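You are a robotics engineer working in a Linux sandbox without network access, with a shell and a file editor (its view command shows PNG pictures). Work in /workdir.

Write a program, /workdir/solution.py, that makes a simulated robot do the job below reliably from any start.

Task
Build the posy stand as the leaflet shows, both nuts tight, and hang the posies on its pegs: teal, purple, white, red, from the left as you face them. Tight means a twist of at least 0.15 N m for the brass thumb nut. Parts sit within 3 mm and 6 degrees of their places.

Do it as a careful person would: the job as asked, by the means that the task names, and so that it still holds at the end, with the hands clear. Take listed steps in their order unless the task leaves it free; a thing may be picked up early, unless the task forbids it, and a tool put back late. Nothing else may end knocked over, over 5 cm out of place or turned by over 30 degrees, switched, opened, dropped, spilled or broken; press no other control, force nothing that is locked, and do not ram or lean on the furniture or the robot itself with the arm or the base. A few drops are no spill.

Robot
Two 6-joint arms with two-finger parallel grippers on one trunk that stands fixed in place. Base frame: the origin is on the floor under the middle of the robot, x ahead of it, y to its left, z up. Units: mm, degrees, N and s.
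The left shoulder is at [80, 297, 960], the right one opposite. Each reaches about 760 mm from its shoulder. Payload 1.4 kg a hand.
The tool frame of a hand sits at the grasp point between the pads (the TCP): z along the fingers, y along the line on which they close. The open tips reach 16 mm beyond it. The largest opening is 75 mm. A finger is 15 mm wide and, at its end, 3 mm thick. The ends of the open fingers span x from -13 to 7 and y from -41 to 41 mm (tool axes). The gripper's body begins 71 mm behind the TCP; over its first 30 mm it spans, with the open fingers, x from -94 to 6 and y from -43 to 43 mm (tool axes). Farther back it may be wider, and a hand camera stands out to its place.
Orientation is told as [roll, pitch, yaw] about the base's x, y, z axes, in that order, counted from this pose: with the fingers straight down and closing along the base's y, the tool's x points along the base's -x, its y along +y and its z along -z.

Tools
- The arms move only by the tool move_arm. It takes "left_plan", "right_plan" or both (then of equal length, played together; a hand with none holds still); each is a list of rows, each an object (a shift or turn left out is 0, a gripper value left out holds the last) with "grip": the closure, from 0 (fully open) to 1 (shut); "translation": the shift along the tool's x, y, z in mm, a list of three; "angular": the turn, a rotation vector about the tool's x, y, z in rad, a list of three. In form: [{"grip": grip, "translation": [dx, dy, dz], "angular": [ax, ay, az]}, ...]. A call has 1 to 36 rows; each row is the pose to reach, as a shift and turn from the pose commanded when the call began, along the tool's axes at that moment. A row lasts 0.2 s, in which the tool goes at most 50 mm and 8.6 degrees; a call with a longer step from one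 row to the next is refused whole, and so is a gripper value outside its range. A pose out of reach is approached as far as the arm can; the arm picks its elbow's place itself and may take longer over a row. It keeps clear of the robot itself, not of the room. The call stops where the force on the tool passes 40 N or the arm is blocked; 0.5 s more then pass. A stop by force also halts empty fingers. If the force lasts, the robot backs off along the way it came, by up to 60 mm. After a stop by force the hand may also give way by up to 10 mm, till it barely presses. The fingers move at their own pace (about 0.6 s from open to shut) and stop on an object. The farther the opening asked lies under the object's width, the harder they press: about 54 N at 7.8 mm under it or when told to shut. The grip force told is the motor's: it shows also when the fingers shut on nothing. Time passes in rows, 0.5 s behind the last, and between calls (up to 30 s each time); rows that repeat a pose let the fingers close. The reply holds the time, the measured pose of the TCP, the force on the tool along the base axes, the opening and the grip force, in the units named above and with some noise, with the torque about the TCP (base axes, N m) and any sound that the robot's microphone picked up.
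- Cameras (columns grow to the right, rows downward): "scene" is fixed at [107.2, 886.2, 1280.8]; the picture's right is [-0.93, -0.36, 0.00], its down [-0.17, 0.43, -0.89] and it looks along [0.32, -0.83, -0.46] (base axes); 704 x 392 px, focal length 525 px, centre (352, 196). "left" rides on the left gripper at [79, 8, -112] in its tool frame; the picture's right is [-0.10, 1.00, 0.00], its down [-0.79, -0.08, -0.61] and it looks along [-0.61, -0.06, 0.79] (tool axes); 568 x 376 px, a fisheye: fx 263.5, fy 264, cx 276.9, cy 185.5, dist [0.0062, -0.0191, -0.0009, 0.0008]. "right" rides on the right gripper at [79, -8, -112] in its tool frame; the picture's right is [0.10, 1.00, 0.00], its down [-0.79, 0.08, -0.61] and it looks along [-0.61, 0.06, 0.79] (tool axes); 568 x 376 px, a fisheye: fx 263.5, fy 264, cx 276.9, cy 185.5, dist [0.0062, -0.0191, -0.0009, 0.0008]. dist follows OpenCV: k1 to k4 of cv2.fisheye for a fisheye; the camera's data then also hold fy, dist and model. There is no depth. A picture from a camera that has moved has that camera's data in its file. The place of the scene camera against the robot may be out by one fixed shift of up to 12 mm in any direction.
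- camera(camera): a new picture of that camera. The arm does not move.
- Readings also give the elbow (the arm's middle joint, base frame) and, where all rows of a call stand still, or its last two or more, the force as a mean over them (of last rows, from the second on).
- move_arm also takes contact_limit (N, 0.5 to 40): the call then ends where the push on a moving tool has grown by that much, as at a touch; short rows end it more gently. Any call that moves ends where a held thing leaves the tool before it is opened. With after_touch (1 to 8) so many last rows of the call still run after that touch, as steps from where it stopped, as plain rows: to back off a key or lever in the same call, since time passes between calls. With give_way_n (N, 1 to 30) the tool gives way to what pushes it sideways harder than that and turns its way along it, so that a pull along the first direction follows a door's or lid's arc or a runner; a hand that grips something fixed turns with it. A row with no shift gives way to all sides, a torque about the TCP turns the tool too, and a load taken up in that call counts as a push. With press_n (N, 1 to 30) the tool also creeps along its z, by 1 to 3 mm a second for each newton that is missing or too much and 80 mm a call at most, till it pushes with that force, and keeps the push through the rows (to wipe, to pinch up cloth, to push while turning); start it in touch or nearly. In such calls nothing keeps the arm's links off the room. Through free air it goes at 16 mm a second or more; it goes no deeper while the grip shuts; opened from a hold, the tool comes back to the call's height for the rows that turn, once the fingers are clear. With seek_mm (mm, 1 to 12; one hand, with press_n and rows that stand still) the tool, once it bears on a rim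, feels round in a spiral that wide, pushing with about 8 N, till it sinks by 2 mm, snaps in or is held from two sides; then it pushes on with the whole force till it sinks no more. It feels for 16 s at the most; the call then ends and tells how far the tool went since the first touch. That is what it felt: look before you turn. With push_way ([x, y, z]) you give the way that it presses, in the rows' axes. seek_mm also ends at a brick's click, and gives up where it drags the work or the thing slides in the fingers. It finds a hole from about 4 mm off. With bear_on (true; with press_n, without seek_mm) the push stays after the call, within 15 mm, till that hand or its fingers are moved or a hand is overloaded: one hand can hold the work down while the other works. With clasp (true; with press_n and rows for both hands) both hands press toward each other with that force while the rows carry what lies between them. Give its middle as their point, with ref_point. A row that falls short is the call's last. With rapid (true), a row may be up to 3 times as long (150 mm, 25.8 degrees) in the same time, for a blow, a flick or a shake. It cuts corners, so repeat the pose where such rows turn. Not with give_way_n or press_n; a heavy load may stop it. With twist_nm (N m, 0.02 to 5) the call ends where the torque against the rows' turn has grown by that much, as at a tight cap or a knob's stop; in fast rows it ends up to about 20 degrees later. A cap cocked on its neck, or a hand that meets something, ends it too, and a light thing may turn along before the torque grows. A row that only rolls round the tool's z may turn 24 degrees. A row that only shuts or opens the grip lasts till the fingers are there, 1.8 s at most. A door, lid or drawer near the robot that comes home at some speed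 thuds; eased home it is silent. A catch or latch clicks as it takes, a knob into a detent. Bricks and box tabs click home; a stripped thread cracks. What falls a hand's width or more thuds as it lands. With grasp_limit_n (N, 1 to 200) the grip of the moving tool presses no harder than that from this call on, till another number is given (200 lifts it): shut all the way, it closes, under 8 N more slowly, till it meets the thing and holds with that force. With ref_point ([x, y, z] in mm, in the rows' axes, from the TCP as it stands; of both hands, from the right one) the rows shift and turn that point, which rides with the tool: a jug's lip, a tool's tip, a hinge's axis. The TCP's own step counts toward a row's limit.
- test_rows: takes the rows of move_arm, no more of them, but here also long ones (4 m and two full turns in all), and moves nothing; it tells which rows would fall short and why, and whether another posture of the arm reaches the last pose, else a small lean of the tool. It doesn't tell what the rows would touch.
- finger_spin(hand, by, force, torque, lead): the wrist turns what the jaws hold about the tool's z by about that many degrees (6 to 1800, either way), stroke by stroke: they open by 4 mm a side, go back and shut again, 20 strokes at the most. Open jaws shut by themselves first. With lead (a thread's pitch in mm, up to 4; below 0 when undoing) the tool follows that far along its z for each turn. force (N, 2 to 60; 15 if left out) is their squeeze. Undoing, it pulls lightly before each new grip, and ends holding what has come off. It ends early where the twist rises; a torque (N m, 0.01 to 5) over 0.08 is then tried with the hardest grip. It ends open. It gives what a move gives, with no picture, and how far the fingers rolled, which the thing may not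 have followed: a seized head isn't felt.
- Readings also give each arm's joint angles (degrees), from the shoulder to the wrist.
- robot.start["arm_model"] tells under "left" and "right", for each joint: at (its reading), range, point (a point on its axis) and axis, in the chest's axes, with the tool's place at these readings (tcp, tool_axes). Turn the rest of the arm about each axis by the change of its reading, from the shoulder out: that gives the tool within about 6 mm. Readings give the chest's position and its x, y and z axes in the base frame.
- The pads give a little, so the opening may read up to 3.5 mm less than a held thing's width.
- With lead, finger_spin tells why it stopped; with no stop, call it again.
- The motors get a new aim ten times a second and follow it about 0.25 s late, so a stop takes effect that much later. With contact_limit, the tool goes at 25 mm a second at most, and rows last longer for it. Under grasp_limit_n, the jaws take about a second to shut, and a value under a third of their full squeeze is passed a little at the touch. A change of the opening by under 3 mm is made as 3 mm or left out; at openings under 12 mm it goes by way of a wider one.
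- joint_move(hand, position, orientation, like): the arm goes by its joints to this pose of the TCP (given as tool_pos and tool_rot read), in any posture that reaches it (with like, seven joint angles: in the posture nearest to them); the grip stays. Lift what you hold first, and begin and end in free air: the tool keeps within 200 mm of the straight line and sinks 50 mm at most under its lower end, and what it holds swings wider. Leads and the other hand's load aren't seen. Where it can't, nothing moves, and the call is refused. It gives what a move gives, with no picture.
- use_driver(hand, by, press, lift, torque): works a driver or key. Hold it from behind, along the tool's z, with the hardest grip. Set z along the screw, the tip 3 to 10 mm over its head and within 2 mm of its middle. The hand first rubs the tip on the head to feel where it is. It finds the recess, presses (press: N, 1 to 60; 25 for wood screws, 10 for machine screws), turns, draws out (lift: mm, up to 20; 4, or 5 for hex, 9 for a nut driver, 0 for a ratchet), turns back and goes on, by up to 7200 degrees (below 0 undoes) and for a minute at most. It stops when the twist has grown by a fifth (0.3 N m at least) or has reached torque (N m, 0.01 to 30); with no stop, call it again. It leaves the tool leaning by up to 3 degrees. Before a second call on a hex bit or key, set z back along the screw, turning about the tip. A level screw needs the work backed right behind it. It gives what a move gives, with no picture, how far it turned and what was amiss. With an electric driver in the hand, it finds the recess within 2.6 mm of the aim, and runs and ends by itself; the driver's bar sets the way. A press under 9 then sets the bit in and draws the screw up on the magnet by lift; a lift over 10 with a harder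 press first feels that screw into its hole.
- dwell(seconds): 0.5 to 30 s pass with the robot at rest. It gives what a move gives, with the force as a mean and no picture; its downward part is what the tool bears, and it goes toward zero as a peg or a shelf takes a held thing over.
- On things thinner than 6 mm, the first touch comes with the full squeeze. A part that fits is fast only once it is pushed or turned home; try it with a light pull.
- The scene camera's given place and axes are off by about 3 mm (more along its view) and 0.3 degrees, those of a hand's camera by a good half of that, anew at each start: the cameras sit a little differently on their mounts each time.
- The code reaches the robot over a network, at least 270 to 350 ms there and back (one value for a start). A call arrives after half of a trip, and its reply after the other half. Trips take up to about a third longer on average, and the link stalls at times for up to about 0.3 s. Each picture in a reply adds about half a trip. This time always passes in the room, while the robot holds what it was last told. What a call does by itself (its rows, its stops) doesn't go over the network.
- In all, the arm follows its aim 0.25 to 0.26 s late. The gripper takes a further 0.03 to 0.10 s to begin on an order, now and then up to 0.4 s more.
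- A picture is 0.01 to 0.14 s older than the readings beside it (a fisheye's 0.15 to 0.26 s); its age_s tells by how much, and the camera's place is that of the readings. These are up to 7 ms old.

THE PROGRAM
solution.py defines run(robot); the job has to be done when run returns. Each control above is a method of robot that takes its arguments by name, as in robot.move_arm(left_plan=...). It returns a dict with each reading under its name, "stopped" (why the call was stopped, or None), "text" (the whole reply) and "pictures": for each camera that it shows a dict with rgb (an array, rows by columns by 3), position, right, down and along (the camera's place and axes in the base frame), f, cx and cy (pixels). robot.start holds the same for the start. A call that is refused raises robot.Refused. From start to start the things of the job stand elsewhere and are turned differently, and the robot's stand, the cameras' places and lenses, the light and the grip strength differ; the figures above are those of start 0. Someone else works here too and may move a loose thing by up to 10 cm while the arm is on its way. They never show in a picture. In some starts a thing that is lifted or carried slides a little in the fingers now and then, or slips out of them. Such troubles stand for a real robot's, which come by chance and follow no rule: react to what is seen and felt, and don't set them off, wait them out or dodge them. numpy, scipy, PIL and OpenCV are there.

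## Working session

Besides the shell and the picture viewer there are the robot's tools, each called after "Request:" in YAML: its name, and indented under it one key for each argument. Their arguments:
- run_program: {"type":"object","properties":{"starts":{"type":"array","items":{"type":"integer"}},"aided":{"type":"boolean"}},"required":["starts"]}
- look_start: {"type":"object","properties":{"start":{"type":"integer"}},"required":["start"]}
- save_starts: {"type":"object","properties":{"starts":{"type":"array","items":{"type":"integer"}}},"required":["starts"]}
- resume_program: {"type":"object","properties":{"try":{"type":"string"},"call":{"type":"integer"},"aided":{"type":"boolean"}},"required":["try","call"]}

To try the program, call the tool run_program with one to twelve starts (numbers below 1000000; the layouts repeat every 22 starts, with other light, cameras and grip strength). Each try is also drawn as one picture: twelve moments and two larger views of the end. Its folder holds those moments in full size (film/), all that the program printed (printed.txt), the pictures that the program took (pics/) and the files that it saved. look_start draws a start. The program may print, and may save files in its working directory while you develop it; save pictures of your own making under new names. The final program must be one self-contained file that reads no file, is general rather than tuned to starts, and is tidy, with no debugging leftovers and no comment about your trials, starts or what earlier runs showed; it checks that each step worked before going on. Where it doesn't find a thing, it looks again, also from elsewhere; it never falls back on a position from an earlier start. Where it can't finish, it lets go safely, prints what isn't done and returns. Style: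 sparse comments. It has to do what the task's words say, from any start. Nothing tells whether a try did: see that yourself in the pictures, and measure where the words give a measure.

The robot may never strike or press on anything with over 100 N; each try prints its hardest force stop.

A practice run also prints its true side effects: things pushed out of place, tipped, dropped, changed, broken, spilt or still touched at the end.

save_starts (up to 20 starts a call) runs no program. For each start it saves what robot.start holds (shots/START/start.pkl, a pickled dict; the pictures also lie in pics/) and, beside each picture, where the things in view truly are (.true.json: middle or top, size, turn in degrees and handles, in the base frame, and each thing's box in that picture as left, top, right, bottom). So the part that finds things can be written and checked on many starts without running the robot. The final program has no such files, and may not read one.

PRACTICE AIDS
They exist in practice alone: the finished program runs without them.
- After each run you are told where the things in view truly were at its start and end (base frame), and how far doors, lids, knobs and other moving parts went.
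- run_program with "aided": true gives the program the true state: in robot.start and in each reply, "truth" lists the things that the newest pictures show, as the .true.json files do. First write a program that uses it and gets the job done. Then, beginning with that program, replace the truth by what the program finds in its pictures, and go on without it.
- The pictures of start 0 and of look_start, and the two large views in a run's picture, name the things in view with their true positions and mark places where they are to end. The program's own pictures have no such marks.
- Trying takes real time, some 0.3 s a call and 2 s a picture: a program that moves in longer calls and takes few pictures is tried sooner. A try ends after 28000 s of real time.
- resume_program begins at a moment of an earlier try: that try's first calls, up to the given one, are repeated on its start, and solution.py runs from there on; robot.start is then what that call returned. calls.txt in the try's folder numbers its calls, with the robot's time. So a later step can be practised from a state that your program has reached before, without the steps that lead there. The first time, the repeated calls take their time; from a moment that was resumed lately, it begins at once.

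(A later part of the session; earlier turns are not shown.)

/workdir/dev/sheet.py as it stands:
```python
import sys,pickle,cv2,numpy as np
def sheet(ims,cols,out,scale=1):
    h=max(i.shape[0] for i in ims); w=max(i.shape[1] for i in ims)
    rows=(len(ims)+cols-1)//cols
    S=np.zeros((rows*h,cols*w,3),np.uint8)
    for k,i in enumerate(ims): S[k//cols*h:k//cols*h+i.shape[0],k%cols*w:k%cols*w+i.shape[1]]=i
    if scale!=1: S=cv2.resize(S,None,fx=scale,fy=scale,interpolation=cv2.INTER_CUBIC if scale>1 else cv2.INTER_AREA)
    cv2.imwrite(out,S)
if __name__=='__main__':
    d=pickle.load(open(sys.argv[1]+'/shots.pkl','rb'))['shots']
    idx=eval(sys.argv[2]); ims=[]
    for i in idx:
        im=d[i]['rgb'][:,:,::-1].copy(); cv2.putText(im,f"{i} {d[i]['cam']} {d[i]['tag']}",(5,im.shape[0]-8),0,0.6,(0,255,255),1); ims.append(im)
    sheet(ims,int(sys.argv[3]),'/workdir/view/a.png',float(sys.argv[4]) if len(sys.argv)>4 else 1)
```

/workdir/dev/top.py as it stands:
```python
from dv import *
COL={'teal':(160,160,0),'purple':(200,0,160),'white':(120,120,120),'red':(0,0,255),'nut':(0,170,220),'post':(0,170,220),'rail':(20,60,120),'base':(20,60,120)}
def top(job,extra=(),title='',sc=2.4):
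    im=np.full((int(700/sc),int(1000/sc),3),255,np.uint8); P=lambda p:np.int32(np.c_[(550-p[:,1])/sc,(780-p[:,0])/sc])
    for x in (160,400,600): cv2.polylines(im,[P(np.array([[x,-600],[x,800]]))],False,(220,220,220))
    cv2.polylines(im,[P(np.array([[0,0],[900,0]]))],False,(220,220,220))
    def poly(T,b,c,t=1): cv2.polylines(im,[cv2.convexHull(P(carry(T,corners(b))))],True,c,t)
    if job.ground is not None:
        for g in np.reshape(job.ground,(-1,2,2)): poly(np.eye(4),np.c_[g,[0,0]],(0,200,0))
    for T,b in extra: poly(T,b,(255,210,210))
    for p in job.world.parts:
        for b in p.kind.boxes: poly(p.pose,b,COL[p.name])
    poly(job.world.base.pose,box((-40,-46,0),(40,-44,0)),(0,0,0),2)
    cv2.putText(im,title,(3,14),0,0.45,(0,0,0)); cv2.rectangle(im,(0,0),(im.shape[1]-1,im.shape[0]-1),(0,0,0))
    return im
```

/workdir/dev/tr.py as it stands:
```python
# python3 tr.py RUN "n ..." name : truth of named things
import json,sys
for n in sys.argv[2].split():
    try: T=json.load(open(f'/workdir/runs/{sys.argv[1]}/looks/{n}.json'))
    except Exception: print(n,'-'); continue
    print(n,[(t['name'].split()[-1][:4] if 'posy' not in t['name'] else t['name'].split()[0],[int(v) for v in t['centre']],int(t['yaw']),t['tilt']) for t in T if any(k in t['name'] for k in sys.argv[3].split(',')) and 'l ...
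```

```bash
cd /workdir/runs; s(){ echo "== $1 $2"; awk -v n=$2 '{split($1,a,"["); if (a[2]+0>=n-'$3' && a[2]+0<=n+'$4') print}' $1/log.txt | cut -c1-135 | grep -v "> " ; }; s 024_start102 100 7 1; s 024_start9 81 7 1; s 028_start9 570 9 12; s 029_start203 225 4 0; s 029_start203 384 3 0
```

```text
== 024_start102 100
[93 238] look left base+0.79/0.50 rail+0.99/0.97 post+0.93/0.50 0.4s
[94 240]   play left 2 [433.5 348.1 806.6   0.1  15.5  13.7] lag [ 0.09  0.39 -0.3   0.39 -0.14 -0.12] F [-0.9  0.5  0.7] w 45.1
[95 244]   play left 12 [429.2 348.1 788.7   0.   16.   14.3] lag [-0.02  0.34 -0.68  0.39  0.04  0.14] F [-1.3  0.8  0. ] w 45.1
[96 247]   play left 14 [431.7 348.1 762.5   0.1  16.   14.1] lag [ 0.09 -0.03  0.32 -0.42 -0.08  0.09] F [-1.7 -0.6  1. ] w 45.1
[97 250]   play left 10 [430.1 348.1 759.7  -0.2  16.2  14. ] lag [-0.01 -0.16  0.13 -0.17  0.15 -0.11] F [0.  0.8 0.5] w 45.1
[98 252]   play left 2 [430.  347.9 759.8   0.   16.2  14.2] lag [ 0.05 -0.17  0.15 -0.21  0.02  0.14] F [-0.4 -0.2 -0.7] w 21.5
[99 255]   play left 9 [430.1 347.7 804.2  -0.1  16.2  14.2] lag [ 0.01 -0.21 -0.02  0.24  0.13  0.02] F [-1.   0.3 -1. ] w 21.5
[100 260] STOPPED stopped in row 17 (left hand): the held thing left the tool; the commanded pose is now the measured one
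[100 260] SOUND ['heard: thud']
[100 260]   play left 44 [436.3 327.  838.5 -26.5  -6.8  -8.4] lag [0. 0. 0. 0. 0. 0.] F [-0.2  0.4 -0.3] w 0.0
[100 260] SETBACK in plant_post : the post slipped out
[101 265]   play right 19 [ 272.3 -391.3 1009.9    0.   -10.4  -20. ] lag [ 0.16 -0.32  0.22  0.42 -0.01  0.14] F [-0.4  0.1 -0.2] w 0.
== 024_start9 81
[74 207]   play left 2 [476.1 316.4 808.8  -0.1  11.2   5.2] lag [ 0.1   0.04  0.18 -0.27  0.19 -0.09] F [-0.2  0.5  0.6] w 45.3
[75 210]   play left 12 [473.8 319.2 788.9   0.   11.5   5.7] lag [-0.08 -0.23 -0.07 -0.14  0.07  0.03] F [ 0.4  0.2 -0.5] w 45.3
[76 213]   play left 10 [473.6 318.4 787.6   0.2  11.3   5.8] lag [ 0.04  0.07 -0.92  0.46 -0.09  0.25] F [ 1.1 -0.3 -0.5] w 45.3
[77 217]   play left 14 [477.  318.4 764.1   0.   10.5   5.6] lag [ 0.05  0.52 -0.85  0.42  0.    0.08] F [-3.6 -0.1  0.5] w 45.3
[78 220]   play left 10 [476.5 318.4 762.1  -0.1  10.8   5.5] lag [ 0.03  0.36 -0.51  0.27  0.09 -0.06] F [ 1.3  0.4 -0.3] w 45.3
[79 221]   play left 2 [476.6 318.2 762.1  -0.1  10.8   5.5] lag [ 0.05  0.33 -0.44  0.23  0.1  -0.04] F [-0.7  0.1  0.8] w 21.4
[80 224]   play left 10 [477.7 318.9 806.   -0.1  10.8   5.5] lag [-0.05 -0.48  0.07  0.28  0.02  0.04] F [ 1.  -0.2 -1.9] w 21.4
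[81 234] STOPPED stopped in row 30 (left hand): the held thing left the tool; the commanded pose is now the measured one
[81 234]   play left 53 [533.2 332.3 902.2  -3.3 -53.2   0.3] lag [0. 0. 0. 0. 0. 0.] F [0.8 1.  1.2] w 0.0
[81 234] SETBACK in plant_post : the post slipped out
[82 239]   play right 20 [ 270.1 -388.3 1010.8   -0.3   -9.9  -19.5] lag [-0.57  0.09  0.04 -0.15  0.33 -0.14] F [-0.5  0.1 -0.2] w 0.0
== 028_start9 570
[561 1853]   play right 76 [ 462.8 -112.1  808.6    0.7    3.4    2.8] lag [ 0.07  0.91 -0.99  0.41 -0.32  0.33] F [-1.4, -0.6, 0.0] T 
[562 1853] look right base+0.98/0.94 post+0.75/0.30 red+0.82/0.72 0.3s
[563 1855]   play right 2 [ 462.6 -113.7  808.5    0.4    3.5    2.7] lag [ 0.06  0.38 -0.23 -0.12 -0.11  0.33] F [-1.6, -0.6, 0.1] T 0
[564 1858]   play right 12 [ 461.8 -113.8  786.9    0.3    3.8    2.8] lag [-0.06  0.36 -0.79  0.19  0.03  0.28] F [1.0, 0.5, -0.1] T 0
[565 1862]   play right 14 [ 462.4 -113.8  759.5    0.1    3.8    2.5] lag [-0.05  0.15 -0.36 -0.03  0.19  0.19] F [-2.2, -1.3, 0.4] T 
[566 1865]   play right 10 [ 461.9 -112.7  760.7    0.3    3.7    2.6] lag [-0.14  0.45 -0.71  0.2   0.08  0.24] F [0.6, 0.0, -0.2] T -
[567 1866]   play right 2 [ 461.8 -112.7  760.7    0.3    3.7    2.7] lag [-0.15  0.47 -0.74  0.21  0.09  0.32] F [-0.1, 0.7, 0.0] T -0
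[568 1869]   play right 9 [ 461.2 -113.   801.6    0.2    4.     2.6] lag [-0.09 -0.17 -0.68  0.35  0.08  0.03] F [0.3, -0.6, -0.4] T -
[570 1894] STOPPED stopped in row 12 (right hand): the held thing left the tool; the commanded pose is now the measured one
[570 1894] SOUND ['heard: thud']
[570 1894]   play right 65 [331.5  10.1 953.   28.2 -55.7 -50.5] lag [0. 0. 0. 0. 0. 0.] F [0.2, 0.8, 0.4] T -0.02 w 0.0
[570 1894] SETBACK in hang : the red slipped out
[571 1900]   play right 28 [ 273.  -391.2 1010.5   -0.1  -10.2  -20.5] lag [-0.14 -0.25  0.12  0.09  0.2  -0.38] F [1.0, 0.2, 0.8] T -0
[572 1902]   play left 2 [ 270.6  389.9 1009.8   -0.1  -10.    19.7] lag [ 0.1  -0.26  0.17  0.02  0.06 -0.16] F [0.7, 0.2, 0.1] T 0.01
[574 1912]   play left 39 [357.2  16.6 878.6  25.8  -9.  -97.4] lag [ 0.02  0.42 -0.45  0.1  -0.1   0.02] F [-0.2, 0.9, -0.4] T 0.01 w 
[575 1912] look left base+0.84/0.66 post+1.00/1.00 white+0.92/0.76 nut+0.96/0.94 red+0.82/0.72 0.9s
[575 1912] STEP g red 90.0
[576 1916]   play left 2 [357.6  15.9 876.9  25.7  -9.  -97.8] lag [-0.01  0.16 -0.18  0.07  0.11 -0.26] F [0.2, -1.5, -0.2] T -0.02 w 
[577 1923]   play left 32 [364.9  11.1 808.2  -0.   14.7 -88.3] lag [ 0.31  0.62 -0.84  0.63  0.   -0.38] F [-0.4, 0.7, 0.6] T 0.01 w 4
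[578 1923] look left base+0.92/0.67 post+1.00/1.00 red+0.98/0.90 0.3s
[579 1925]   play left 2 [363.2  12.  806.1  -0.1  15.1 -87.9] lag [ 0.22  0.24 -0.69  0.38 -0.05 -0.11] F [-1.2, 0.2, 0.4] T 0.01 w 34
[580 1929]   play left 12 [362.9  15.6 787.5  -0.6  14.9 -87.7] lag [ 0.12  0.04 -0.86  0.37 -0.13 -0.2 ] F [-2.0, 4.3, 0.0] T -0.03 w 
[581 1931]   play left 10 [364.7  12.  791.4  -0.2  14.1 -87.3] lag [ 0.13  0.15 -0.27  0.11  0.09 -0.02] F [-2.7, 3.2, 0.1] T -0.02 w 
[582 1935]   play left 14 [364.6  11.5 763.2  -0.4  14.  -87.6] lag [ 0.18  0.17 -0.18  0.09  0.28 -0.29] F [0.4, -1.0, -1.1] T 0.01 w 
== 029_start203 225
[221 676]   play right 12 [ 336.1 -122.5  788.1   -0.1  -30.1   32. ] lag [-0.01 -0.04 -0.28  0.27  0.07 -0.06] F [0.2, 0.2, -0.5] T 0.
[222 680]   play right 14 [ 336.3 -122.4  760.6   -0.2  -30.    32.4] lag [-0.02  0.   -0.17  0.03  0.01  0.26] F [-0.8, 0.0, 1.2] T 0.
[223 681]   play right 2 [ 335.8 -122.9  760.5   -0.2  -29.9   32.2] lag [-0.02  0.05 -0.23 -0.06  0.1   0.09] F [-0.7, -0.6, 0.7] T -0
[224 684]   play right 9 [ 335.6 -122.7  804.4   -0.2  -29.7   32.1] lag [-0.07 -0.43 -0.07 -0.11  0.06 -0.13] F [-0.1, -0.2, -1.7] T -
[225 689] STOPPED stopped in row 23 (right hand): the held thing left the tool; the commanded pose is now the measured one
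[225 689] SOUND ['heard: thud']
[225 689]   play right 45 [329.1 -80.4 920.7   4.1 -13.8  -7.1] lag [0. 0. 0. 0. 0. 0.] F [-1.6, -2.4, -1.3] T 0.02 w 0.0
[225 689] SETBACK in start_nut : the nut slipped out
== 029_start203 384
[381 1168]   play right 10 [ 476.6 -134.9 1004.    -1.6  -15.1   -6.2] lag [ 0.03 -0.47  0.86 -0.55  0.02  0.07] F [-5.2, -1.7, -2.8] T
[382 1168] look right base+0.92/0.89 rail+0.82/0.63 post+0.96/0.95 post+0.99/0.81 teal+0.88/0.81 red+0.95/0.88 nut!0.53/0.36 0.4s
[383 1174]   play right 21 [ 475.7 -133.3  996.5   -1.1  -15.8   -6.3] lag [ 0.    0.51  1.   -0.4  -0.06  0.03] F [1.4, 0.3, 3.7] T 0.
[383 1174] SETBACK in start_nut : the nut won't go onto the stud
[384 1183] STOPPED stopped in row 30 (right hand): the held thing left the tool; the commanded pose is now the measured one
[384 1183] SOUND ['heard: thud']
[384 1183]   play right 60 [261.4 -49.5 947.1  15.1  -2.   32.6] lag [0. 0. 0. 0. 0. 0.] F [-0.2, 0.2, 1.6] T -0.06 w 0.0
[384 1183] SETBACK in put_down : the nut slipped out
```

```bash
cd /workdir/runs; s(){ echo "== $1 $2"; awk -v n=$2 '{split($1,a,"["); if (a[2]+0>=n-'$3' && a[2]+0<=n+'$4') print}' $1/log.txt | cut -c1-175 | grep -v "> " ; }; s 029_start200 327 22 30; cd ../dev; python3 tr.py 029_start200 "$(ls ../runs/029_start200/looks | grep json | tr -d '.json' | sort -n | awk '$1>220 && $1<385' | tr '\n' ' ')" nut,base | cut -c1-200
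```

```text
== 029_start200 327
[306 1039]   play right 37 [442.3 -86.2 984.3  -0.2 -25.1  97.7] lag [ 0.1   0.04  0.02 -0.03 -0.12  0.23] F [1.0, 0.2, 0.9] T 0.0 w 40.2
[307 1039] look right base+1.00/1.00 rail+0.74/0.49 post+1.00/1.00 nut+0.84/0.79 nut+0.91/0.86 0.4s
[308 1043]   play right 10 [441.6 -85.9 984.6  -0.1 -25.1  97.4] lag [ 0.02  0.16 -0.05  0.01 -0.06 -0.12] F [-0.1, -0.4, -0.5] T 0.0 w 40.2
[309 1044]   play right 2 [441.9 -85.9 983.9  -0.1 -25.1  97.4] lag [ 0.04  0.12 -0.15  0.14 -0.07 -0.1 ] F [1.1, -0.1, 0.8] T 0.0 w 22.2
[310 1046]   play right 7 [441.2 -85.9 984.   -0.1 -25.3  90.1] lag [ 0.12  0.08 -0.02 -0.12 -0.39  0.61] F [1.2, 0.7, 1.8] T 0.03 w 22.2
[311 1048]   play right 6 [441.4 -85.6 984.    0.1 -25.2  82.8] lag [ 0.12 -0.31  0.61 -0.49 -0.37  0.46] F [1.8, 0.3, 1.0] T 0.07 w 22.2
[312 1051]   play right 6 [440.9 -85.2 983.9   0.  -25.2  76. ] lag [ 0.07 -0.26  0.49 -0.34 -0.35  0.5 ] F [2.4, 0.0, 0.6] T 0.04 w 22.2
[313 1053]   play right 6 [440.3 -85.2 984.1  -0.1 -25.2  69.1] lag [ 0.04 -0.08  0.25 -0.16 -0.26  0.56] F [1.8, 1.2, 2.7] T 0.04 w 22.2
[314 1055]   play right 6 [440.2 -85.1 984.   -0.1 -25.1  61.8] lag [ 0.07 -0.13  0.29 -0.1  -0.16  0.26] F [0.7, -0.1, 0.4] T 0.06 w 22.2
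[315 1057]   play right 6 [439.8 -85.1 983.7  -0.  -25.3  54.8] lag [ 0.14 -0.    0.    0.16 -0.31  0.38] F [1.2, 0.2, 1.8] T 0.01 w 22.2
[316 1059]   play right 6 [439.5 -84.5 983.6  -0.2 -25.3  47.9] lag [ 0.05 -0.01  0.01  0.21 -0.11  0.32] F [2.4, -0.1, 1.3] T 0.06 w 22.2
[317 1061]   play right 6 [439.5 -84.1 983.9  -0.3 -25.1  41.1] lag [ 0.02 -0.25  0.44 -0.14 -0.03  0.51] F [0.7, 0.0, 0.9] T 0.06 w 22.2
[318 1063]   play right 6 [439.1 -84.2 983.8  -0.2 -25.3  34.1] lag [ 0.11 -0.01  0.03  0.21 -0.12  0.61] F [-0.5, -1.5, -1.7] T 0.04 w 22.1
[319 1064]   play right 2 [439.2 -84.  983.7  -0.3 -25.3  33.7] lag [ 0.03 -0.06  0.08  0.2   0.11  0.19] F [0.2, 0.1, 0.1] T 0.04 w 44.1
[320 1070]   play right 24 [441.1 -85.7 985.6  -0.3 -25.   97.5] lag [-0.06  0.17 -0.02 -0.08  0.08 -0.02] F [-1.5, -0.1, -0.6] T 0.0 w 44.1
[321 1073]   play right 2 [441.6 -85.9 984.8   0.  -24.8  97.3] lag [-0.02 -0.26  0.52 -0.48  0.11 -0.06] F [-0.5, -0.3, 0.1] T 0.01 w 22.4
[322 1080]   play right 32 [438.7 -83.1 984.3  -0.6 -25.4 -33.9] lag [ 0.31  0.09  0.02 -0.21  0.38  0.8 ] F [-1.1, -2.9, -1.4] T 0.04 w 21.6
[323 1081]   play right 2 [438.1 -82.  984.7  -0.2 -25.  -34. ] lag [ 0.35  0.23 -0.09 -0.06 -0.14  0.82] F [-0.4, -1.2, -0.4] T 0.03 w 39.6
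[325 1090]   play right 37 [441.3 -85.3 983.2   0.  -24.9  97.6] lag [-0.14  0.   -0.02 -0.04  0.08 -0.06] F [0.7, 0.9, 0.7] T 0.0 w 39.6
[326 1093]   play right 2 [441.  -85.5 984.4  -0.1 -24.9  97.6] lag [-0.13  0.15  0.02 -0.12  0.11 -0.09] F [0.7, -0.1, 0.9] T 0.01 w 21.6
[327 1098] STOPPED stopped in row 19 (right hand): the held thing left the tool; the commanded pose is now the measured one
[327 1098]   play right 32 [449.8 -80.5 989.2   0.2 -28.2  15. ] lag [0. 0. 0. 0. 0. 0.] F [-0.9, 0.3, -0.4] T 0.01 w 0.0
[327 1098] SETBACK in tighten : stopped in row 19 (right hand): the held thing left the tool; the commanded pose is now the measured one
[327 1098] STEP tighten nut 1
[328 1100]   play right 2 [447.6 -80.8 989.    0.3 -27.7  15. ] lag [-0.03  0.02  0.08 -0.57 -0.2  -0.09] F [-1.0, -1.2, -0.1] T 0.02 w 40.0
[330 1110]   play right 41 [ 438.3  -87.6 1006.4    0.9  -24.6   97.2] lag [-0.02 -0.06  0.41 -1.23  0.05 -0.13] F [-2.4, -0.3, -0.5] T 0.0 w 40.0
[331 1110] look right base+0.97/0.94 rail+0.75/0.51 post+1.00/1.00 post+1.00/1.00 nut+0.79/0.76 nut+0.71/0.65 0.3s
[332 1115]   play right 14 [438.2 -87.  979.8   1.1 -24.9  97.2] lag [ 0.09 -0.   -0.59 -0.52 -0.33  0.14] F [-4.5, -1.5, -1.3] T -0.02 w 40.0
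[333 1117]   play right 10 [440.3 -85.9 982.9   0.4 -24.9  97.8] lag [-0.04 -0.18 -0.   -0.88 -0.15  0.3 ] F [1.2, 0.0, -0.1] T 0.01 w 40.0
[334 1120]   play right 2 [440.8 -86.8 984.2   0.3 -25.   97.7] lag [ 0.13 -0.09  0.14 -1.   -0.23  0.32] F [-1.2, -0.3, 0.6] T -0.03 w 23.2
[335 1124] STOPPED stopped in row 17 (right hand): the held thing left the tool; the commanded pose is now the measured one
[335 1124]   play right 32 [444.4 -78.  987.    0.2 -27.   28.1] lag [0. 0. 0. 0. 0. 0.] F [-1.5, -1.2, -2.3] T 0.06 w 8.3
[335 1124] SETBACK in tighten : stopped in row 17 (right hand): the held thing left the tool; the commanded pose is now the measured one
[335 1124] STEP tighten nut 1
[336 1125]   play right 2 [447.1 -76.5 988.7   0.3 -27.8  28.1] lag [0.   0.03 0.11 0.65 0.01 0.01] F [0.0, 0.0, 0.5] T 0.0 w 39.7
[337 1132]   play right 30 [ 444.8  -83.9 1008.    -1.3  -24.9   98. ] lag [-0.21  0.17  0.11  0.12  0.41 -0.36] F [-2.2, -0.5, -1.0] T -0.04 w 39.7
[338 1132] look right base+1.00/1.00 rail+0.68/0.47 post+1.00/1.00 post+0.98/0.29 nut+0.74/0.72 nut+0.65/0.63 0.4s
[339 1137]   play right 14 [443.9 -84.5 984.9  -0.9 -25.2  98. ] lag [-0.11 -0.08  0.42 -0.33 -0.02 -0.07] F [-5.7, -2.5, -2.5] T 0.06 w 39.7
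[340 1140]   play right 10 [443.6 -86.1 982.3  -0.4 -25.1  97.8] lag [ 0.03 -0.15  0.17 -0.17 -0.05  0.06] F [-2.9, -0.5, -1.5] T -0.03 w 39.7
[341 1142]   play right 2 [442.6 -86.  982.5  -0.3 -25.   97.8] lag [-0.08 -0.06  0.11 -0.28  0.03 -0.  ] F [1.6, 0.1, 0.7] T 0.01 w 23.2
[342 1150]   play right 32 [436.5 -82.4 982.   -0.7 -25.  -32.8] lag [ 0.18  0.33 -0.56 -0.16 -0.17  1.6 ] F [-0.1, -1.9, -1.6] T 0.21 w 22.9
[343 1151]   play right 2 [438.2 -80.4 983.6   0.1 -25.1 -33.8] lag [ 0.15  0.22 -0.06 -0.09 -0.23  0.9 ] F [-0.5, -1.1, -0.2] T 0.02 w 39.9
[345 1160]   play right 37 [443.  -86.6 981.9  -0.3 -25.   97.7] lag [ 0.05 -0.09  0.01 -0.08  0.01  0.02] F [0.5, 0.4, 0.9] T -0.01 w 39.9
[346 1162]   play right 2 [442.9 -86.5 984.2  -0.4 -25.1  97.7] lag [ 0.06 -0.05  0.46 -0.43 -0.05 -0.03] F [0.9, 1.6, 1.5] T 0.0 w 23.2
[347 1167] STOPPED stopped in row 19 (right hand): the held thing left the tool; the commanded pose is now the measured one
[347 1167]   play right 32 [446.2 -81.5 987.7   0.2 -27.8  10.4] lag [0. 0. 0. 0. 0. 0.] F [-0.8, -0.8, -1.1] T 0.02 w 0.0
[347 1167] SETBACK in tighten : stopped in row 19 (right hand): the held thing left the tool; the commanded pose is now the measured one
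[347 1167] STEP tighten nut 1
[348 1169]   play right 2 [449.2 -80.8 988.9   0.6 -28.5  10.2] lag [ 0.17  0.04 -0.    0.76 -0.15  0.13] F [0.3, -0.8, -0.5] T -0.04 w 40.0
[349 1177]   play right 36 [ 443.1  -86.6 1002.7   -0.2  -24.9   97.6] lag [ 0.02 -0.16 -0.13  0.02  0.09  0.01] F [1.6, 0.5, 0.5] T 0.01 w 40.0
[350 1177] look right base+0.99/0.94 rail+0.78/0.54 post+1.00/1.00 post+1.00/1.00 nut+0.78/0.80 nut+0.91/0.85 0.4s
[351 1182]   play right 13 [442.4 -86.1 982.9  -0.3 -25.1  97.8] lag [ 0.02 -0.03  0.06 -0.2  -0.14  0.12] F [-1.8, -0.7, -0.9] T 0.03 w 40.0
[352 1184]   play right 2 [442.3 -86.  982.8  -0.1 -25.   97.7] lag [-0.02 -0.27  0.45 -0.53 -0.08  0.07] F [-1.2, -1.4, -0.4] T 0.0 w 23.1
[353 1191] STOPPED stopped in row 24 (right hand): the held thing left the tool; the commanded pose is now the measured one
[353 1191]   play right 32 [446.  -85.4 988.3   0.2 -27.6 -15.4] lag [0. 0. 0. 0. 0. 0.] F [-0.2, 0.3, 0.1] T -0.02 w 0.0
[353 1191] SETBACK in tighten : stopped in row 24 (right hand): the held thing left the tool; the commanded pose is now the measured one
[353 1191] STEP tighten nut 1
[354 1192]   play right 2 [445.5 -84.4 987.3   0.5 -27.2 -15.3] lag [ 0.05 -0.03 -0.12  0.13 -0.55  0.12] F [-0.1, 1.5, -0.2] T 0.03 w 40.0
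[356 1204]   play right 46 [ 440.3  -84.7 1002.1    0.4  -24.9   97.6] lag [-0.27 -0.28 -0.12 -0.28 -0.15 -0.07] F [1.4, -0.1, -0.4] T 0.01 w 40.0
[357 1204] look right base+0.97/0.94 rail!0.57/0.34 post+1.00/1.00 post+0.95/0.90 nut+0.84/0.82 nut+0.70/0.62 0.4s
225 [('base', [467, 47, 753], -96, 0), ('nut', [262, 7, 747], 135, 0), ('nut', [452, -88, 976], 78, 0)]
243 [('base', [467, 47, 753], -96, 0), ('nut', [262, 7, 747], 135, 0), ('nut', [452, -87, 975], 37, 0)]
259 [('base', [467, 47, 753], -96, 0), ('nut', [262, 7, 747], 135, 0), ('nut', [452, -87, 974], 1, 0)]
275 [('base', [467, 47, 753], -96, 0), ('nut', [262, 7, 747], 135, 0), ('nut', [452, -87, 973], -34, 0)]
291 [('base', [467, 47, 753], -96, 0), ('nut', [262, 7, 747], 135, 0), ('nut', [452, -87, 972], -59, 0)]
307 [('base', [467, 47, 753], -96, 0), ('nut', [262, 7, 747], 135, 0), ('nut', [452, -87, 970], -96, 0)]
331 [('base', [467, 47, 753], -96, 0), ('nut', [262, 7, 747], 135, 0), ('nut', [452, -87, 970], 52, 0)]
338 [('base', [467, 47, 753], -97, 0), ('nut', [262, 7, 747], 135, 0), ('nut', [452, -88, 970], 51, 0)]
350 [('base', [467, 47, 753], -97, 0), ('nut', [262, 7, 747], 135, 0), ('nut', [451, -87, 970], 50, 0)]
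357 [('base', [465, 47, 753], -97, 0), ('nut', [262, 7, 747], 135, 0), ('nut', [448, -87, 970], 48, 0)]
377 [('base', [464, 47, 753], -98, 0), ('nut', [262, 7, 747], 135, 0), ('nut', [446, -87, 970], 31, 0)]
383 [('base', [464, 47, 753], -98, 0), ('nut', [262, 7, 747], 135, 0), ('nut', [446, -87, 970], 30, 0)]
```

```bash
cd /workdir/dev; cat looks.py q4.py q3.py; python3 looks.py 029_start200 "307 331 338 357" 2
```

```text
# python3 looks.py RUN "n1 n2:part:zoom ..." cols
from dv import *
import sys
from sheet import sheet
def load(run,n):
    before,name,pic,png=pickle.load(open(f'/workdir/runs/{run}/looks/{n}.pkl','rb')); pic['rgb']=cv2.imdecode(png,1)
    w=pickle.loads(before); arm=getattr(w,name); return w,arm,pic
if __name__=='__main__':
    ims=[]
    for a in sys.argv[2].split():
        n,*z=a.split(':'); w,arm,pic=load(sys.argv[1],n); v=w.view(arm,pic); seen=w.observe(v,arm)
        if z:
            x,y,sc=map(int,z[:3]); im=overlay(w,arm,v,pic['rgb'],sc) if len(z)<4 else cv2.resize(pic['rgb'][:,:,::-1],None,fx=sc,fy=sc,interpolation=cv2.INTER_CUBIC)
            im=np.pad(im,((400,400),(500,500),(0,0)))[y*sc+400-282:y*sc+400+282,x*sc+500-426:x*sc+500+426].copy()
        else: im=overlay(w,arm,v,pic['rgb'],1.5)
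        cv2.putText(im,n+arm.name[0],(5,20),0,0.7,(0,255,255),2); ims.append(im)
    sheet(ims,int(sys.argv[3]) if len(sys.argv)>3 else 2,'/workdir/view/a.png')
# python3 q4.py RUN "n[:raw] ..." partname[index] zoom cols : crops about a part
from looks import *
ims=[]; name=sys.argv[3]; sc=int(sys.argv[4]); W,Hh=(int(v) for v in (sys.argv[6] if len(sys.argv)>6 else '420x330').split('x'))
for a in sys.argv[2].split():
    n,*z=a.split(':'); w,arm,pic=load(sys.argv[1],n); v=w.view(arm,pic); seen=w.observe(v,arm)
    p,pt=eval(name,dict(vars(w),**globals()))
    x,y=v.project(carry(inv(arm.camera.pose)@p.pose,np.array(pt,float))).astype(int)
    im=overlay(w,arm,v,pic['rgb'],sc) if not z else cv2.resize(pic['rgb'][:,:,::-1],None,fx=sc,fy=sc,interpolation=cv2.INTER_CUBIC)
    im=np.pad(im,((600,600),(600,600),(0,0)))[y*sc+600-Hh//2:y*sc+600+Hh//2,x*sc+600-W//2:x*sc+600+W//2].copy()
    cv2.putText(im,n+arm.name[0],(5,20),0,0.7,(0,255,255),2); ims.append(im)
sheet(ims,int(sys.argv[5]),'/workdir/view/a.png')
from looks import *
run=sys.argv[1]; ims=[]
for n in sys.argv[3].split():
    w,arm,pic=load(run,n); v=w.view(arm,pic); kind=globals()[sys.argv[2]]
    w.measure(v,arm,[p for p in w.parts if p.known])
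    cam=arm.camera.pose
    for ch in candidates(v,cam,kind,w.AREA,8):
        for T in ch:
            e,=fit(v,[(kind,inv(cam)@T)],np.diag(scatter((6,6,8),(2,2,4))**2),w.around(arm,[p for p in w.parts if p.kind is kind]),w.rng)
            print(n,place(T).round(),round(yaw_of(T)),e and (round(e.match,2),round(e.firm,2),round(e.share,2),round(e.weight.sum()),posy_colour(v,e.pose) if kind is POSY else ''))
    ims+= [np.uint8(np.clip(v.rgb[:,:,::-1],0,255)),cv2.cvtColor(np.uint8(v.wood*255),cv2.COLOR_GRAY2BGR)]
sheet(ims,2,'/workdir/view/a.png')
```

View /workdir/dev/view/a.png

```text
The path /workdir/dev/view/a.png does not exist. Please provide a valid path.
```

```bash
cd /workdir/dev; export OMP_NUM_THREADS=1 OPENBLAS_NUM_THREADS=1; python3 q4.py 029_start200 "307 307:r 331 331:r 357 357:r" "min(nuts,key=lambda n:-n.pose[2,3]),(0,0,0)" 6 2 760x480
```

```text
(no output)
```

View /workdir/view/a.png

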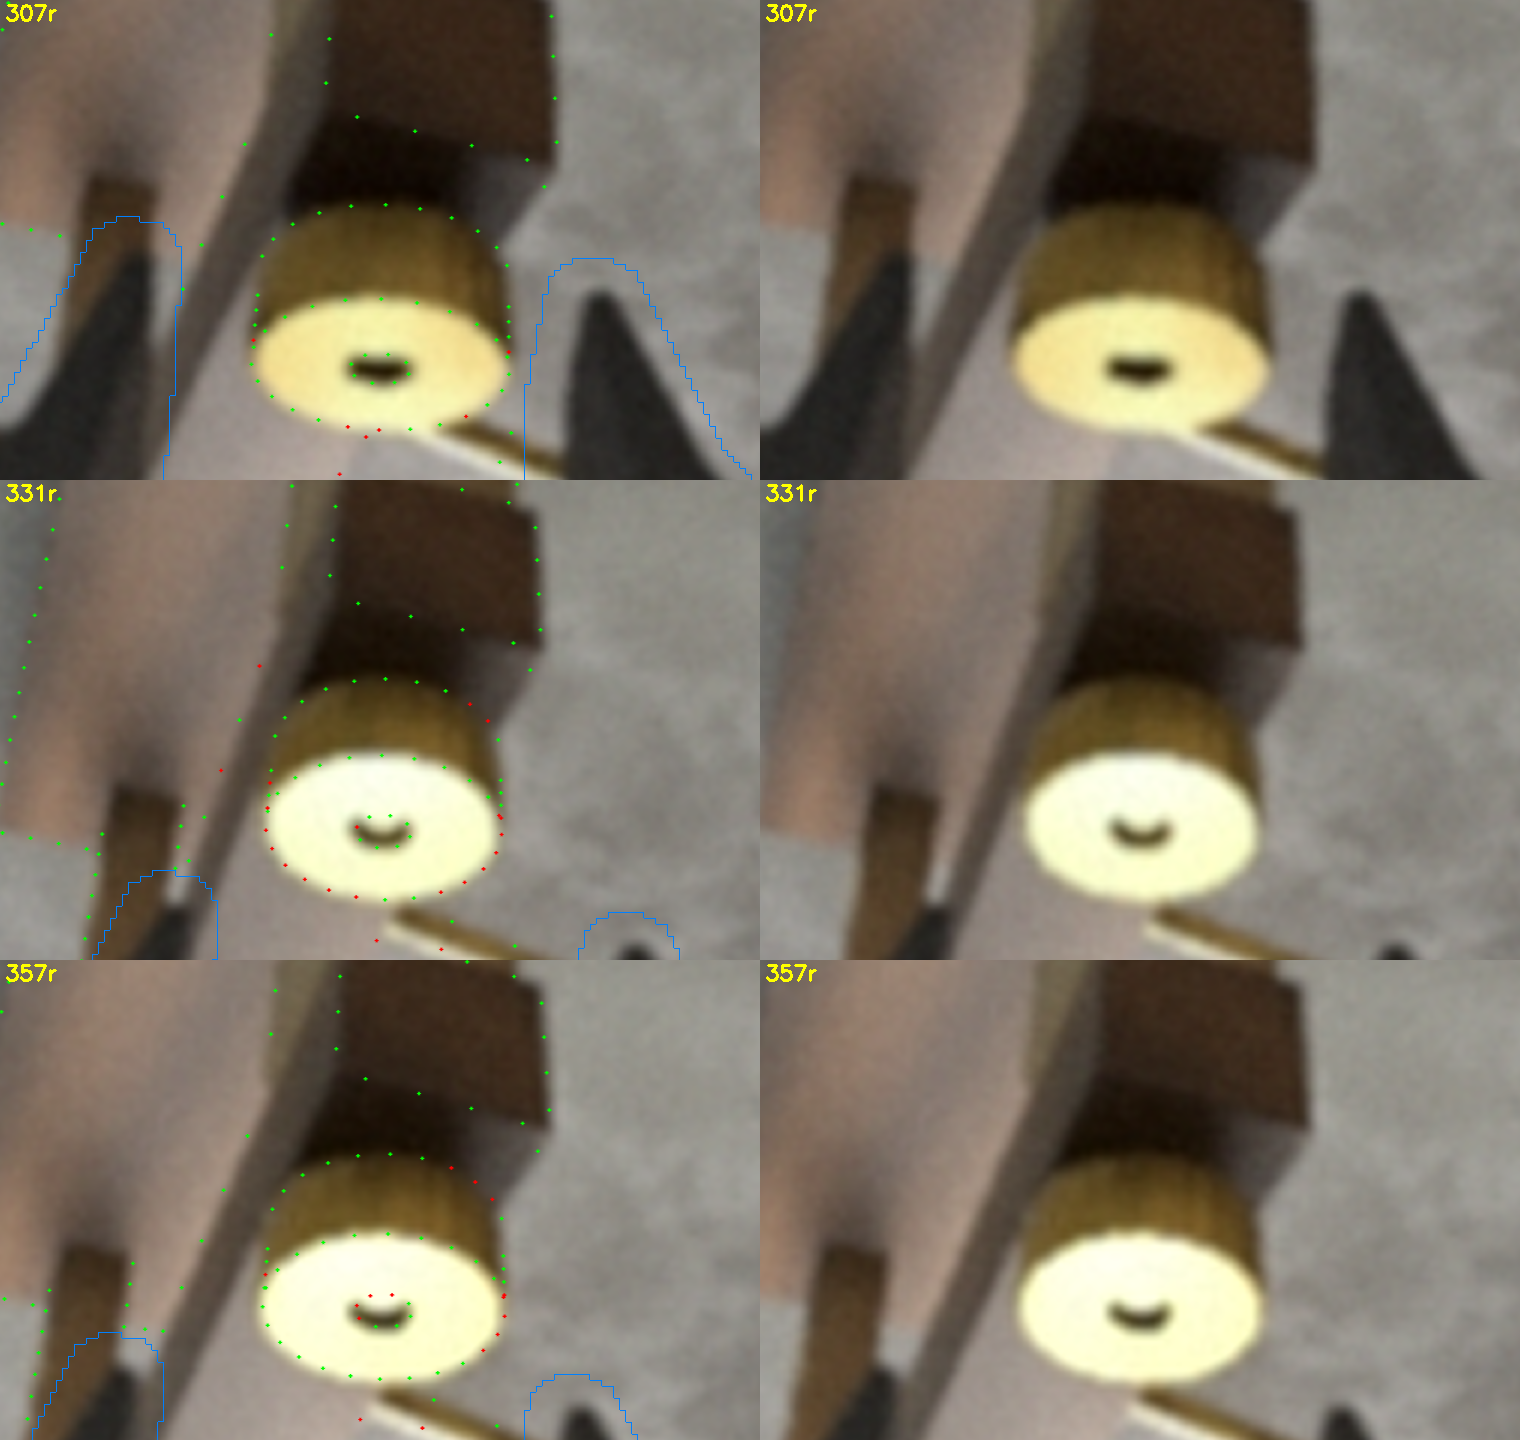

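View /workdir/start0/pics/000_scene.png

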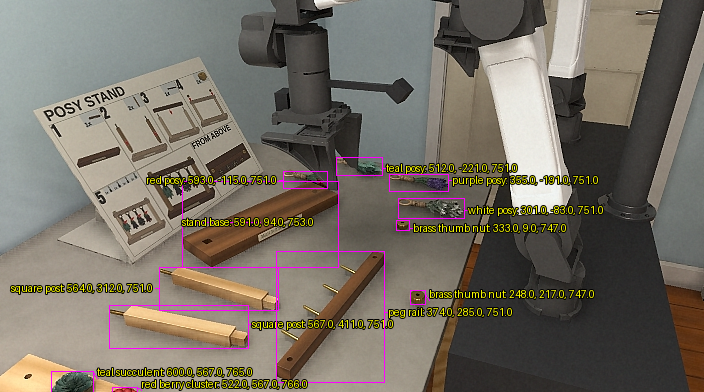

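View /workdir/runs/029_start201/film.png

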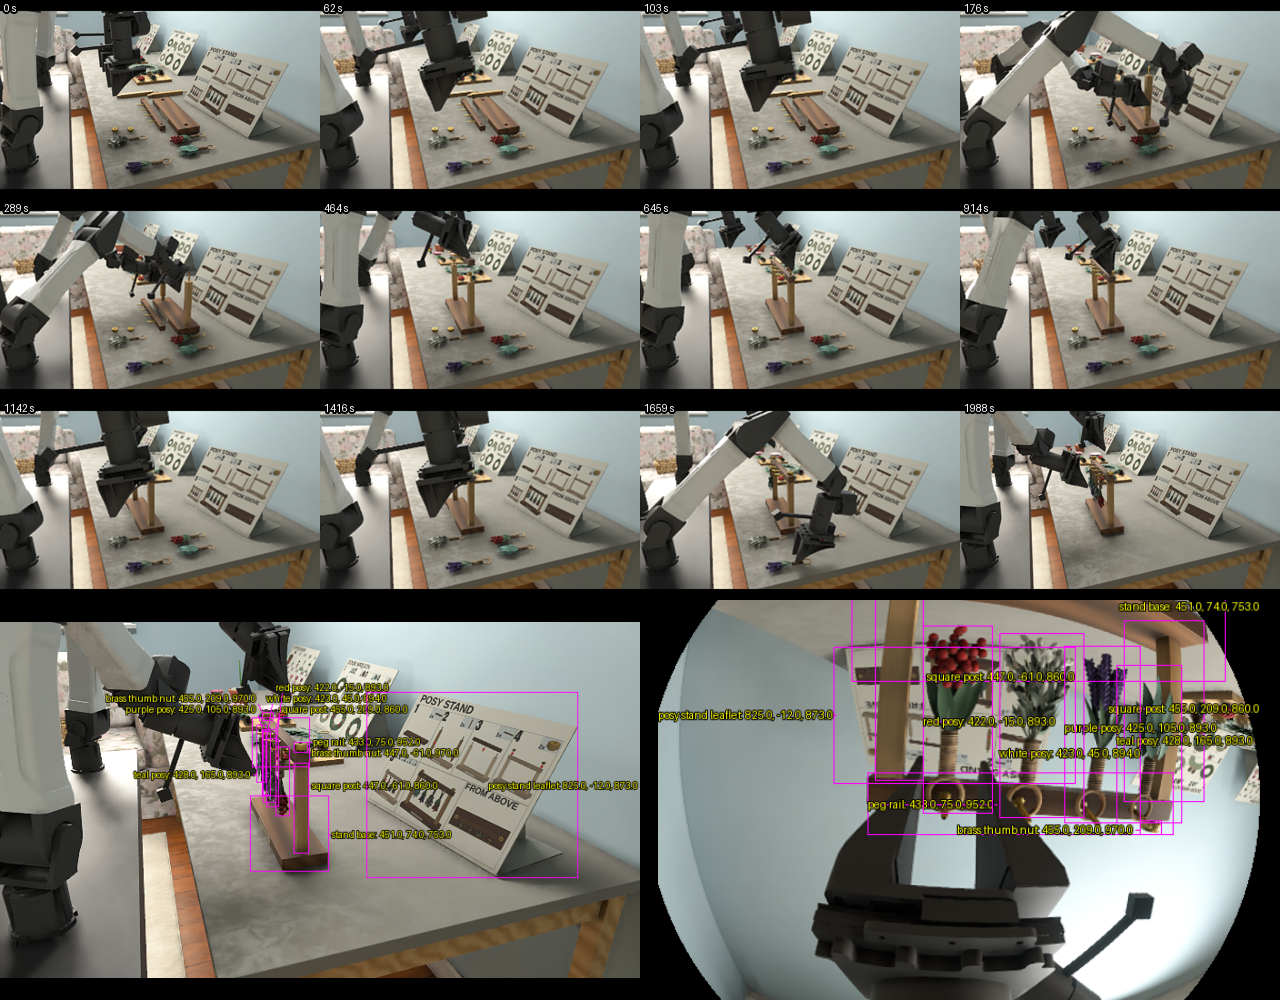

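```bash
cd /workdir/dev; cat edit.py t10.py fake.py; cd ../runs; for k in base rail post nut; do echo $k $(cat 029_start2{01,05,10}/log.txt | grep " look " | grep -o "$k[+!]" | sort | uniq -c); done; cat 029_start2{01,05,10}/log.txt | grep " look " | grep "base!" | cut -c1-150
```

```text
def sub(f,a,b,n=1):
    f='/workdir/dev/src/'+f; s=open(f).read(); assert s.count(a)==n,(f,a,s.count(a)); open(f,'w').write(s.replace(a,b))
from fake import *
import traceback
def dbg(k):
    t0=time.process_time(); seed=int((sys.argv+[0])[2]); j=Fake(k,k+seed,3*bool(seed)); w=j.world; n=0
    for i in range(40):
        try:
            j.recover(); j.n=0
            step=j.next_step()
            if not step: break
            step[0](*step[1:])
        except Setback as e:
            tb=traceback.extract_tb(e.__traceback__); fr=e.__traceback__
            while fr.tb_next: fr=fr.tb_next
            L=fr.tb_frame.f_locals; print(k,e,[f.name for f in tb][1:],j.events[-3:])
            if 'goal' in L:
                arm=L['arm']; o=w.other(arm); b=L['best'].path
                print('  from',short(arm.pose),'to',short(arm.frames(L['goal'])[6]),'other',short(o.pose),'ends',L['ends'],'most',L['best'].lack)
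                print('  best',j.clearance(arm,b,None,L['load'])[::4].round(),'alone',j.clearance(arm,b,None,L['load'],None,True)[::4].round())
            else: print('  ',L['part'].name,place(L['part'].pose),'base',short(w.base.pose@spin(Y,180)),[(round(c,1),a.name) for c,a,G in L['options'][::36]])
            cv2.imwrite(f'/workdir/view/f{k}.png',top(j,j.reserved,str(k))); n+=1
            if n>1: break
    print(k,f'{j.t:.0f}s cpu {time.process_time()-t0:.0f}',' '.join(j.events),j.hits,flush=True)
def short(T): return str(np.r_[place(T),Rotation.from_matrix((T@spin(Y,180))[:3,:3]).as_euler('xyz',degrees=True)].round())
if __name__=='__main__':
    from multiprocessing import Pool
    with Pool(2) as P: P.map(dbg,eval(sys.argv[1]),1)
from top import *
import posy,lay,time,sys
from sheet import sheet
class Fake(Job):
    def __init__(s,k,seed=0,jit=0):
        class R: start=pickle.load(open(f'/workdir/shots/{k}/start.pkl','rb'))
        super().__init__(R); w=s.world; rng=np.random.default_rng(seed); s.rng=np.random.default_rng(seed+1)
        s.t=0; s.events=[]; s.hits=[]; s.pics=[]; s.k=k; s.where=''
        used=[]
        for name,T in truths(lay.layout(k)):
            p=next(p for p in w.parts if p.name==name and p not in used); used.append(p)
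            p.lay(shift(*rng.normal(0,jit,2))@T,1,1)
        for a in w.arms:
            if jit: w.state.x[a.offsets]+=rng.normal(0,1.6*DEG,6)
            a.opening=0
        s.bound_ground()
        for a in w.arms: s.park(a)
    def lead(s,arm,q,push=None): return np.zeros(6)
    def play(s,arm,path,grips=None,**o):
        path=np.array(path); s.t+=0.2*len(path)+1
        if len(path)>9 and np.abs(path[-1]-path[-2]).max()>1e-6: path=path[:-8]
        w=s.world
        if not grips and not getattr(s,'quiet',0):
            obs=s.obstacles(arm,[p for p in w.parts if p.known and min(box_distance(carry(inv(p.pose),place(arm.frames(path)[6])),b).min() for b in p.kind.boxes)<12])
            c=s.clearance(arm,path,None,None,obs)
            if c.min()<0 and s.where!='drag': s.hits.append((s.where,arm.name,round(float(c.min()),1)))
        arm.q=path[-1]; arm.aim=arm.chain.tool(arm.q)
    def follow(s,arm,path,mm,degrees,push=None,shake=0):
        s.t+=1.6*bool(shake); super().follow(arm,path,mm,degrees)
    def grip(s,arm,opening,limit=200):
        s.t+=1.3; arm.opening=opening
        if opening==0:
            for p in s.world.parts:
                if min(box_distance(carry(inv(p.pose),carry(arm.pose,(0,0,8))),b) for b in p.kind.boxes)<4: arm.opening=p.kind.width-0.8
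    def look(s,arm): s.t+=0.8; return None,{p:True for p in s.world.parts}
    def pick(s,arm,part,G): s.events.append(arm.name[0].upper()+part.name); s.where='pick '+part.name; super().pick(arm,part,G)
    def drag(s,arm,post,seat,path):
        s.events.append(f'{arm.name[0].upper()}drag{len(path)}'); s.where='drag'; s.pics.append(top(s,s.reserved,f'{s.k} drag')); super().drag(arm,post,seat,path)
    def tighten(s,nut,side):
        _,arm,G=min(s.nut_options(s.stud(side),[0]),key=lambda o:o[0]); s.events.append(f'{arm.name[0].upper()}turn{np.ptp(s.sweep(arm,s.stud(side),G)):.0f}'); s.where='tighten'
        s.park(s.world.other(arm)); s.travel(arm,shift(z=22)@pose(p=place(nut.pose))@spin(Z,s.sweep(arm,s.stud(side),G)[0])@G); s.tight.add(nut)
    def recover(s):
        s.n=getattr(s,'n',0)+1
        if s.n>4: raise KeyboardInterrupt
        super().recover()
    def watch(s,arm,*a,**k):
        r=super().watch(arm,*a,**k)
        if not r: s.events.append('NOWATCH')
        return r
def play(k,seed=0,jit=0):
    t=time.time(); j=Fake(k,seed,jit); posy.print=lambda *a: j.events.append('<'+str(a[1])+'>'); w=j.world; err=''
    try:
        j.finish()
        if j.next_step(): err='FAIL'
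    except (Setback,KeyboardInterrupt) as e: err='FAIL '+str(e)
    print(k,f'{j.t:.0f}s cpu {time.time()-t:.0f}',' '.join(j.events),err,j.hits,flush=True)
    return (j.pics[:1] or [top(j,j.reserved,f'{k} '+err)])[0]
if __name__=='__main__':
    from multiprocessing import Pool
    ks=eval(sys.argv[1]); seed=int(sys.argv[2]) if len(sys.argv)>2 else 0
    with Pool(2) as P: ims=P.starmap(play,[(k,seed+k,3*bool(seed)) for k in ks],1)
    sheet(ims,4,'/workdir/view/a.png')
base 1 base! 223 base+
rail 2 rail! 234 rail+
post 3 post! 401 post+
nut 5 nut! 286 nut+
[534 1788] look right base!0.68/0.36 white!0.00/0.02 0.4s
```

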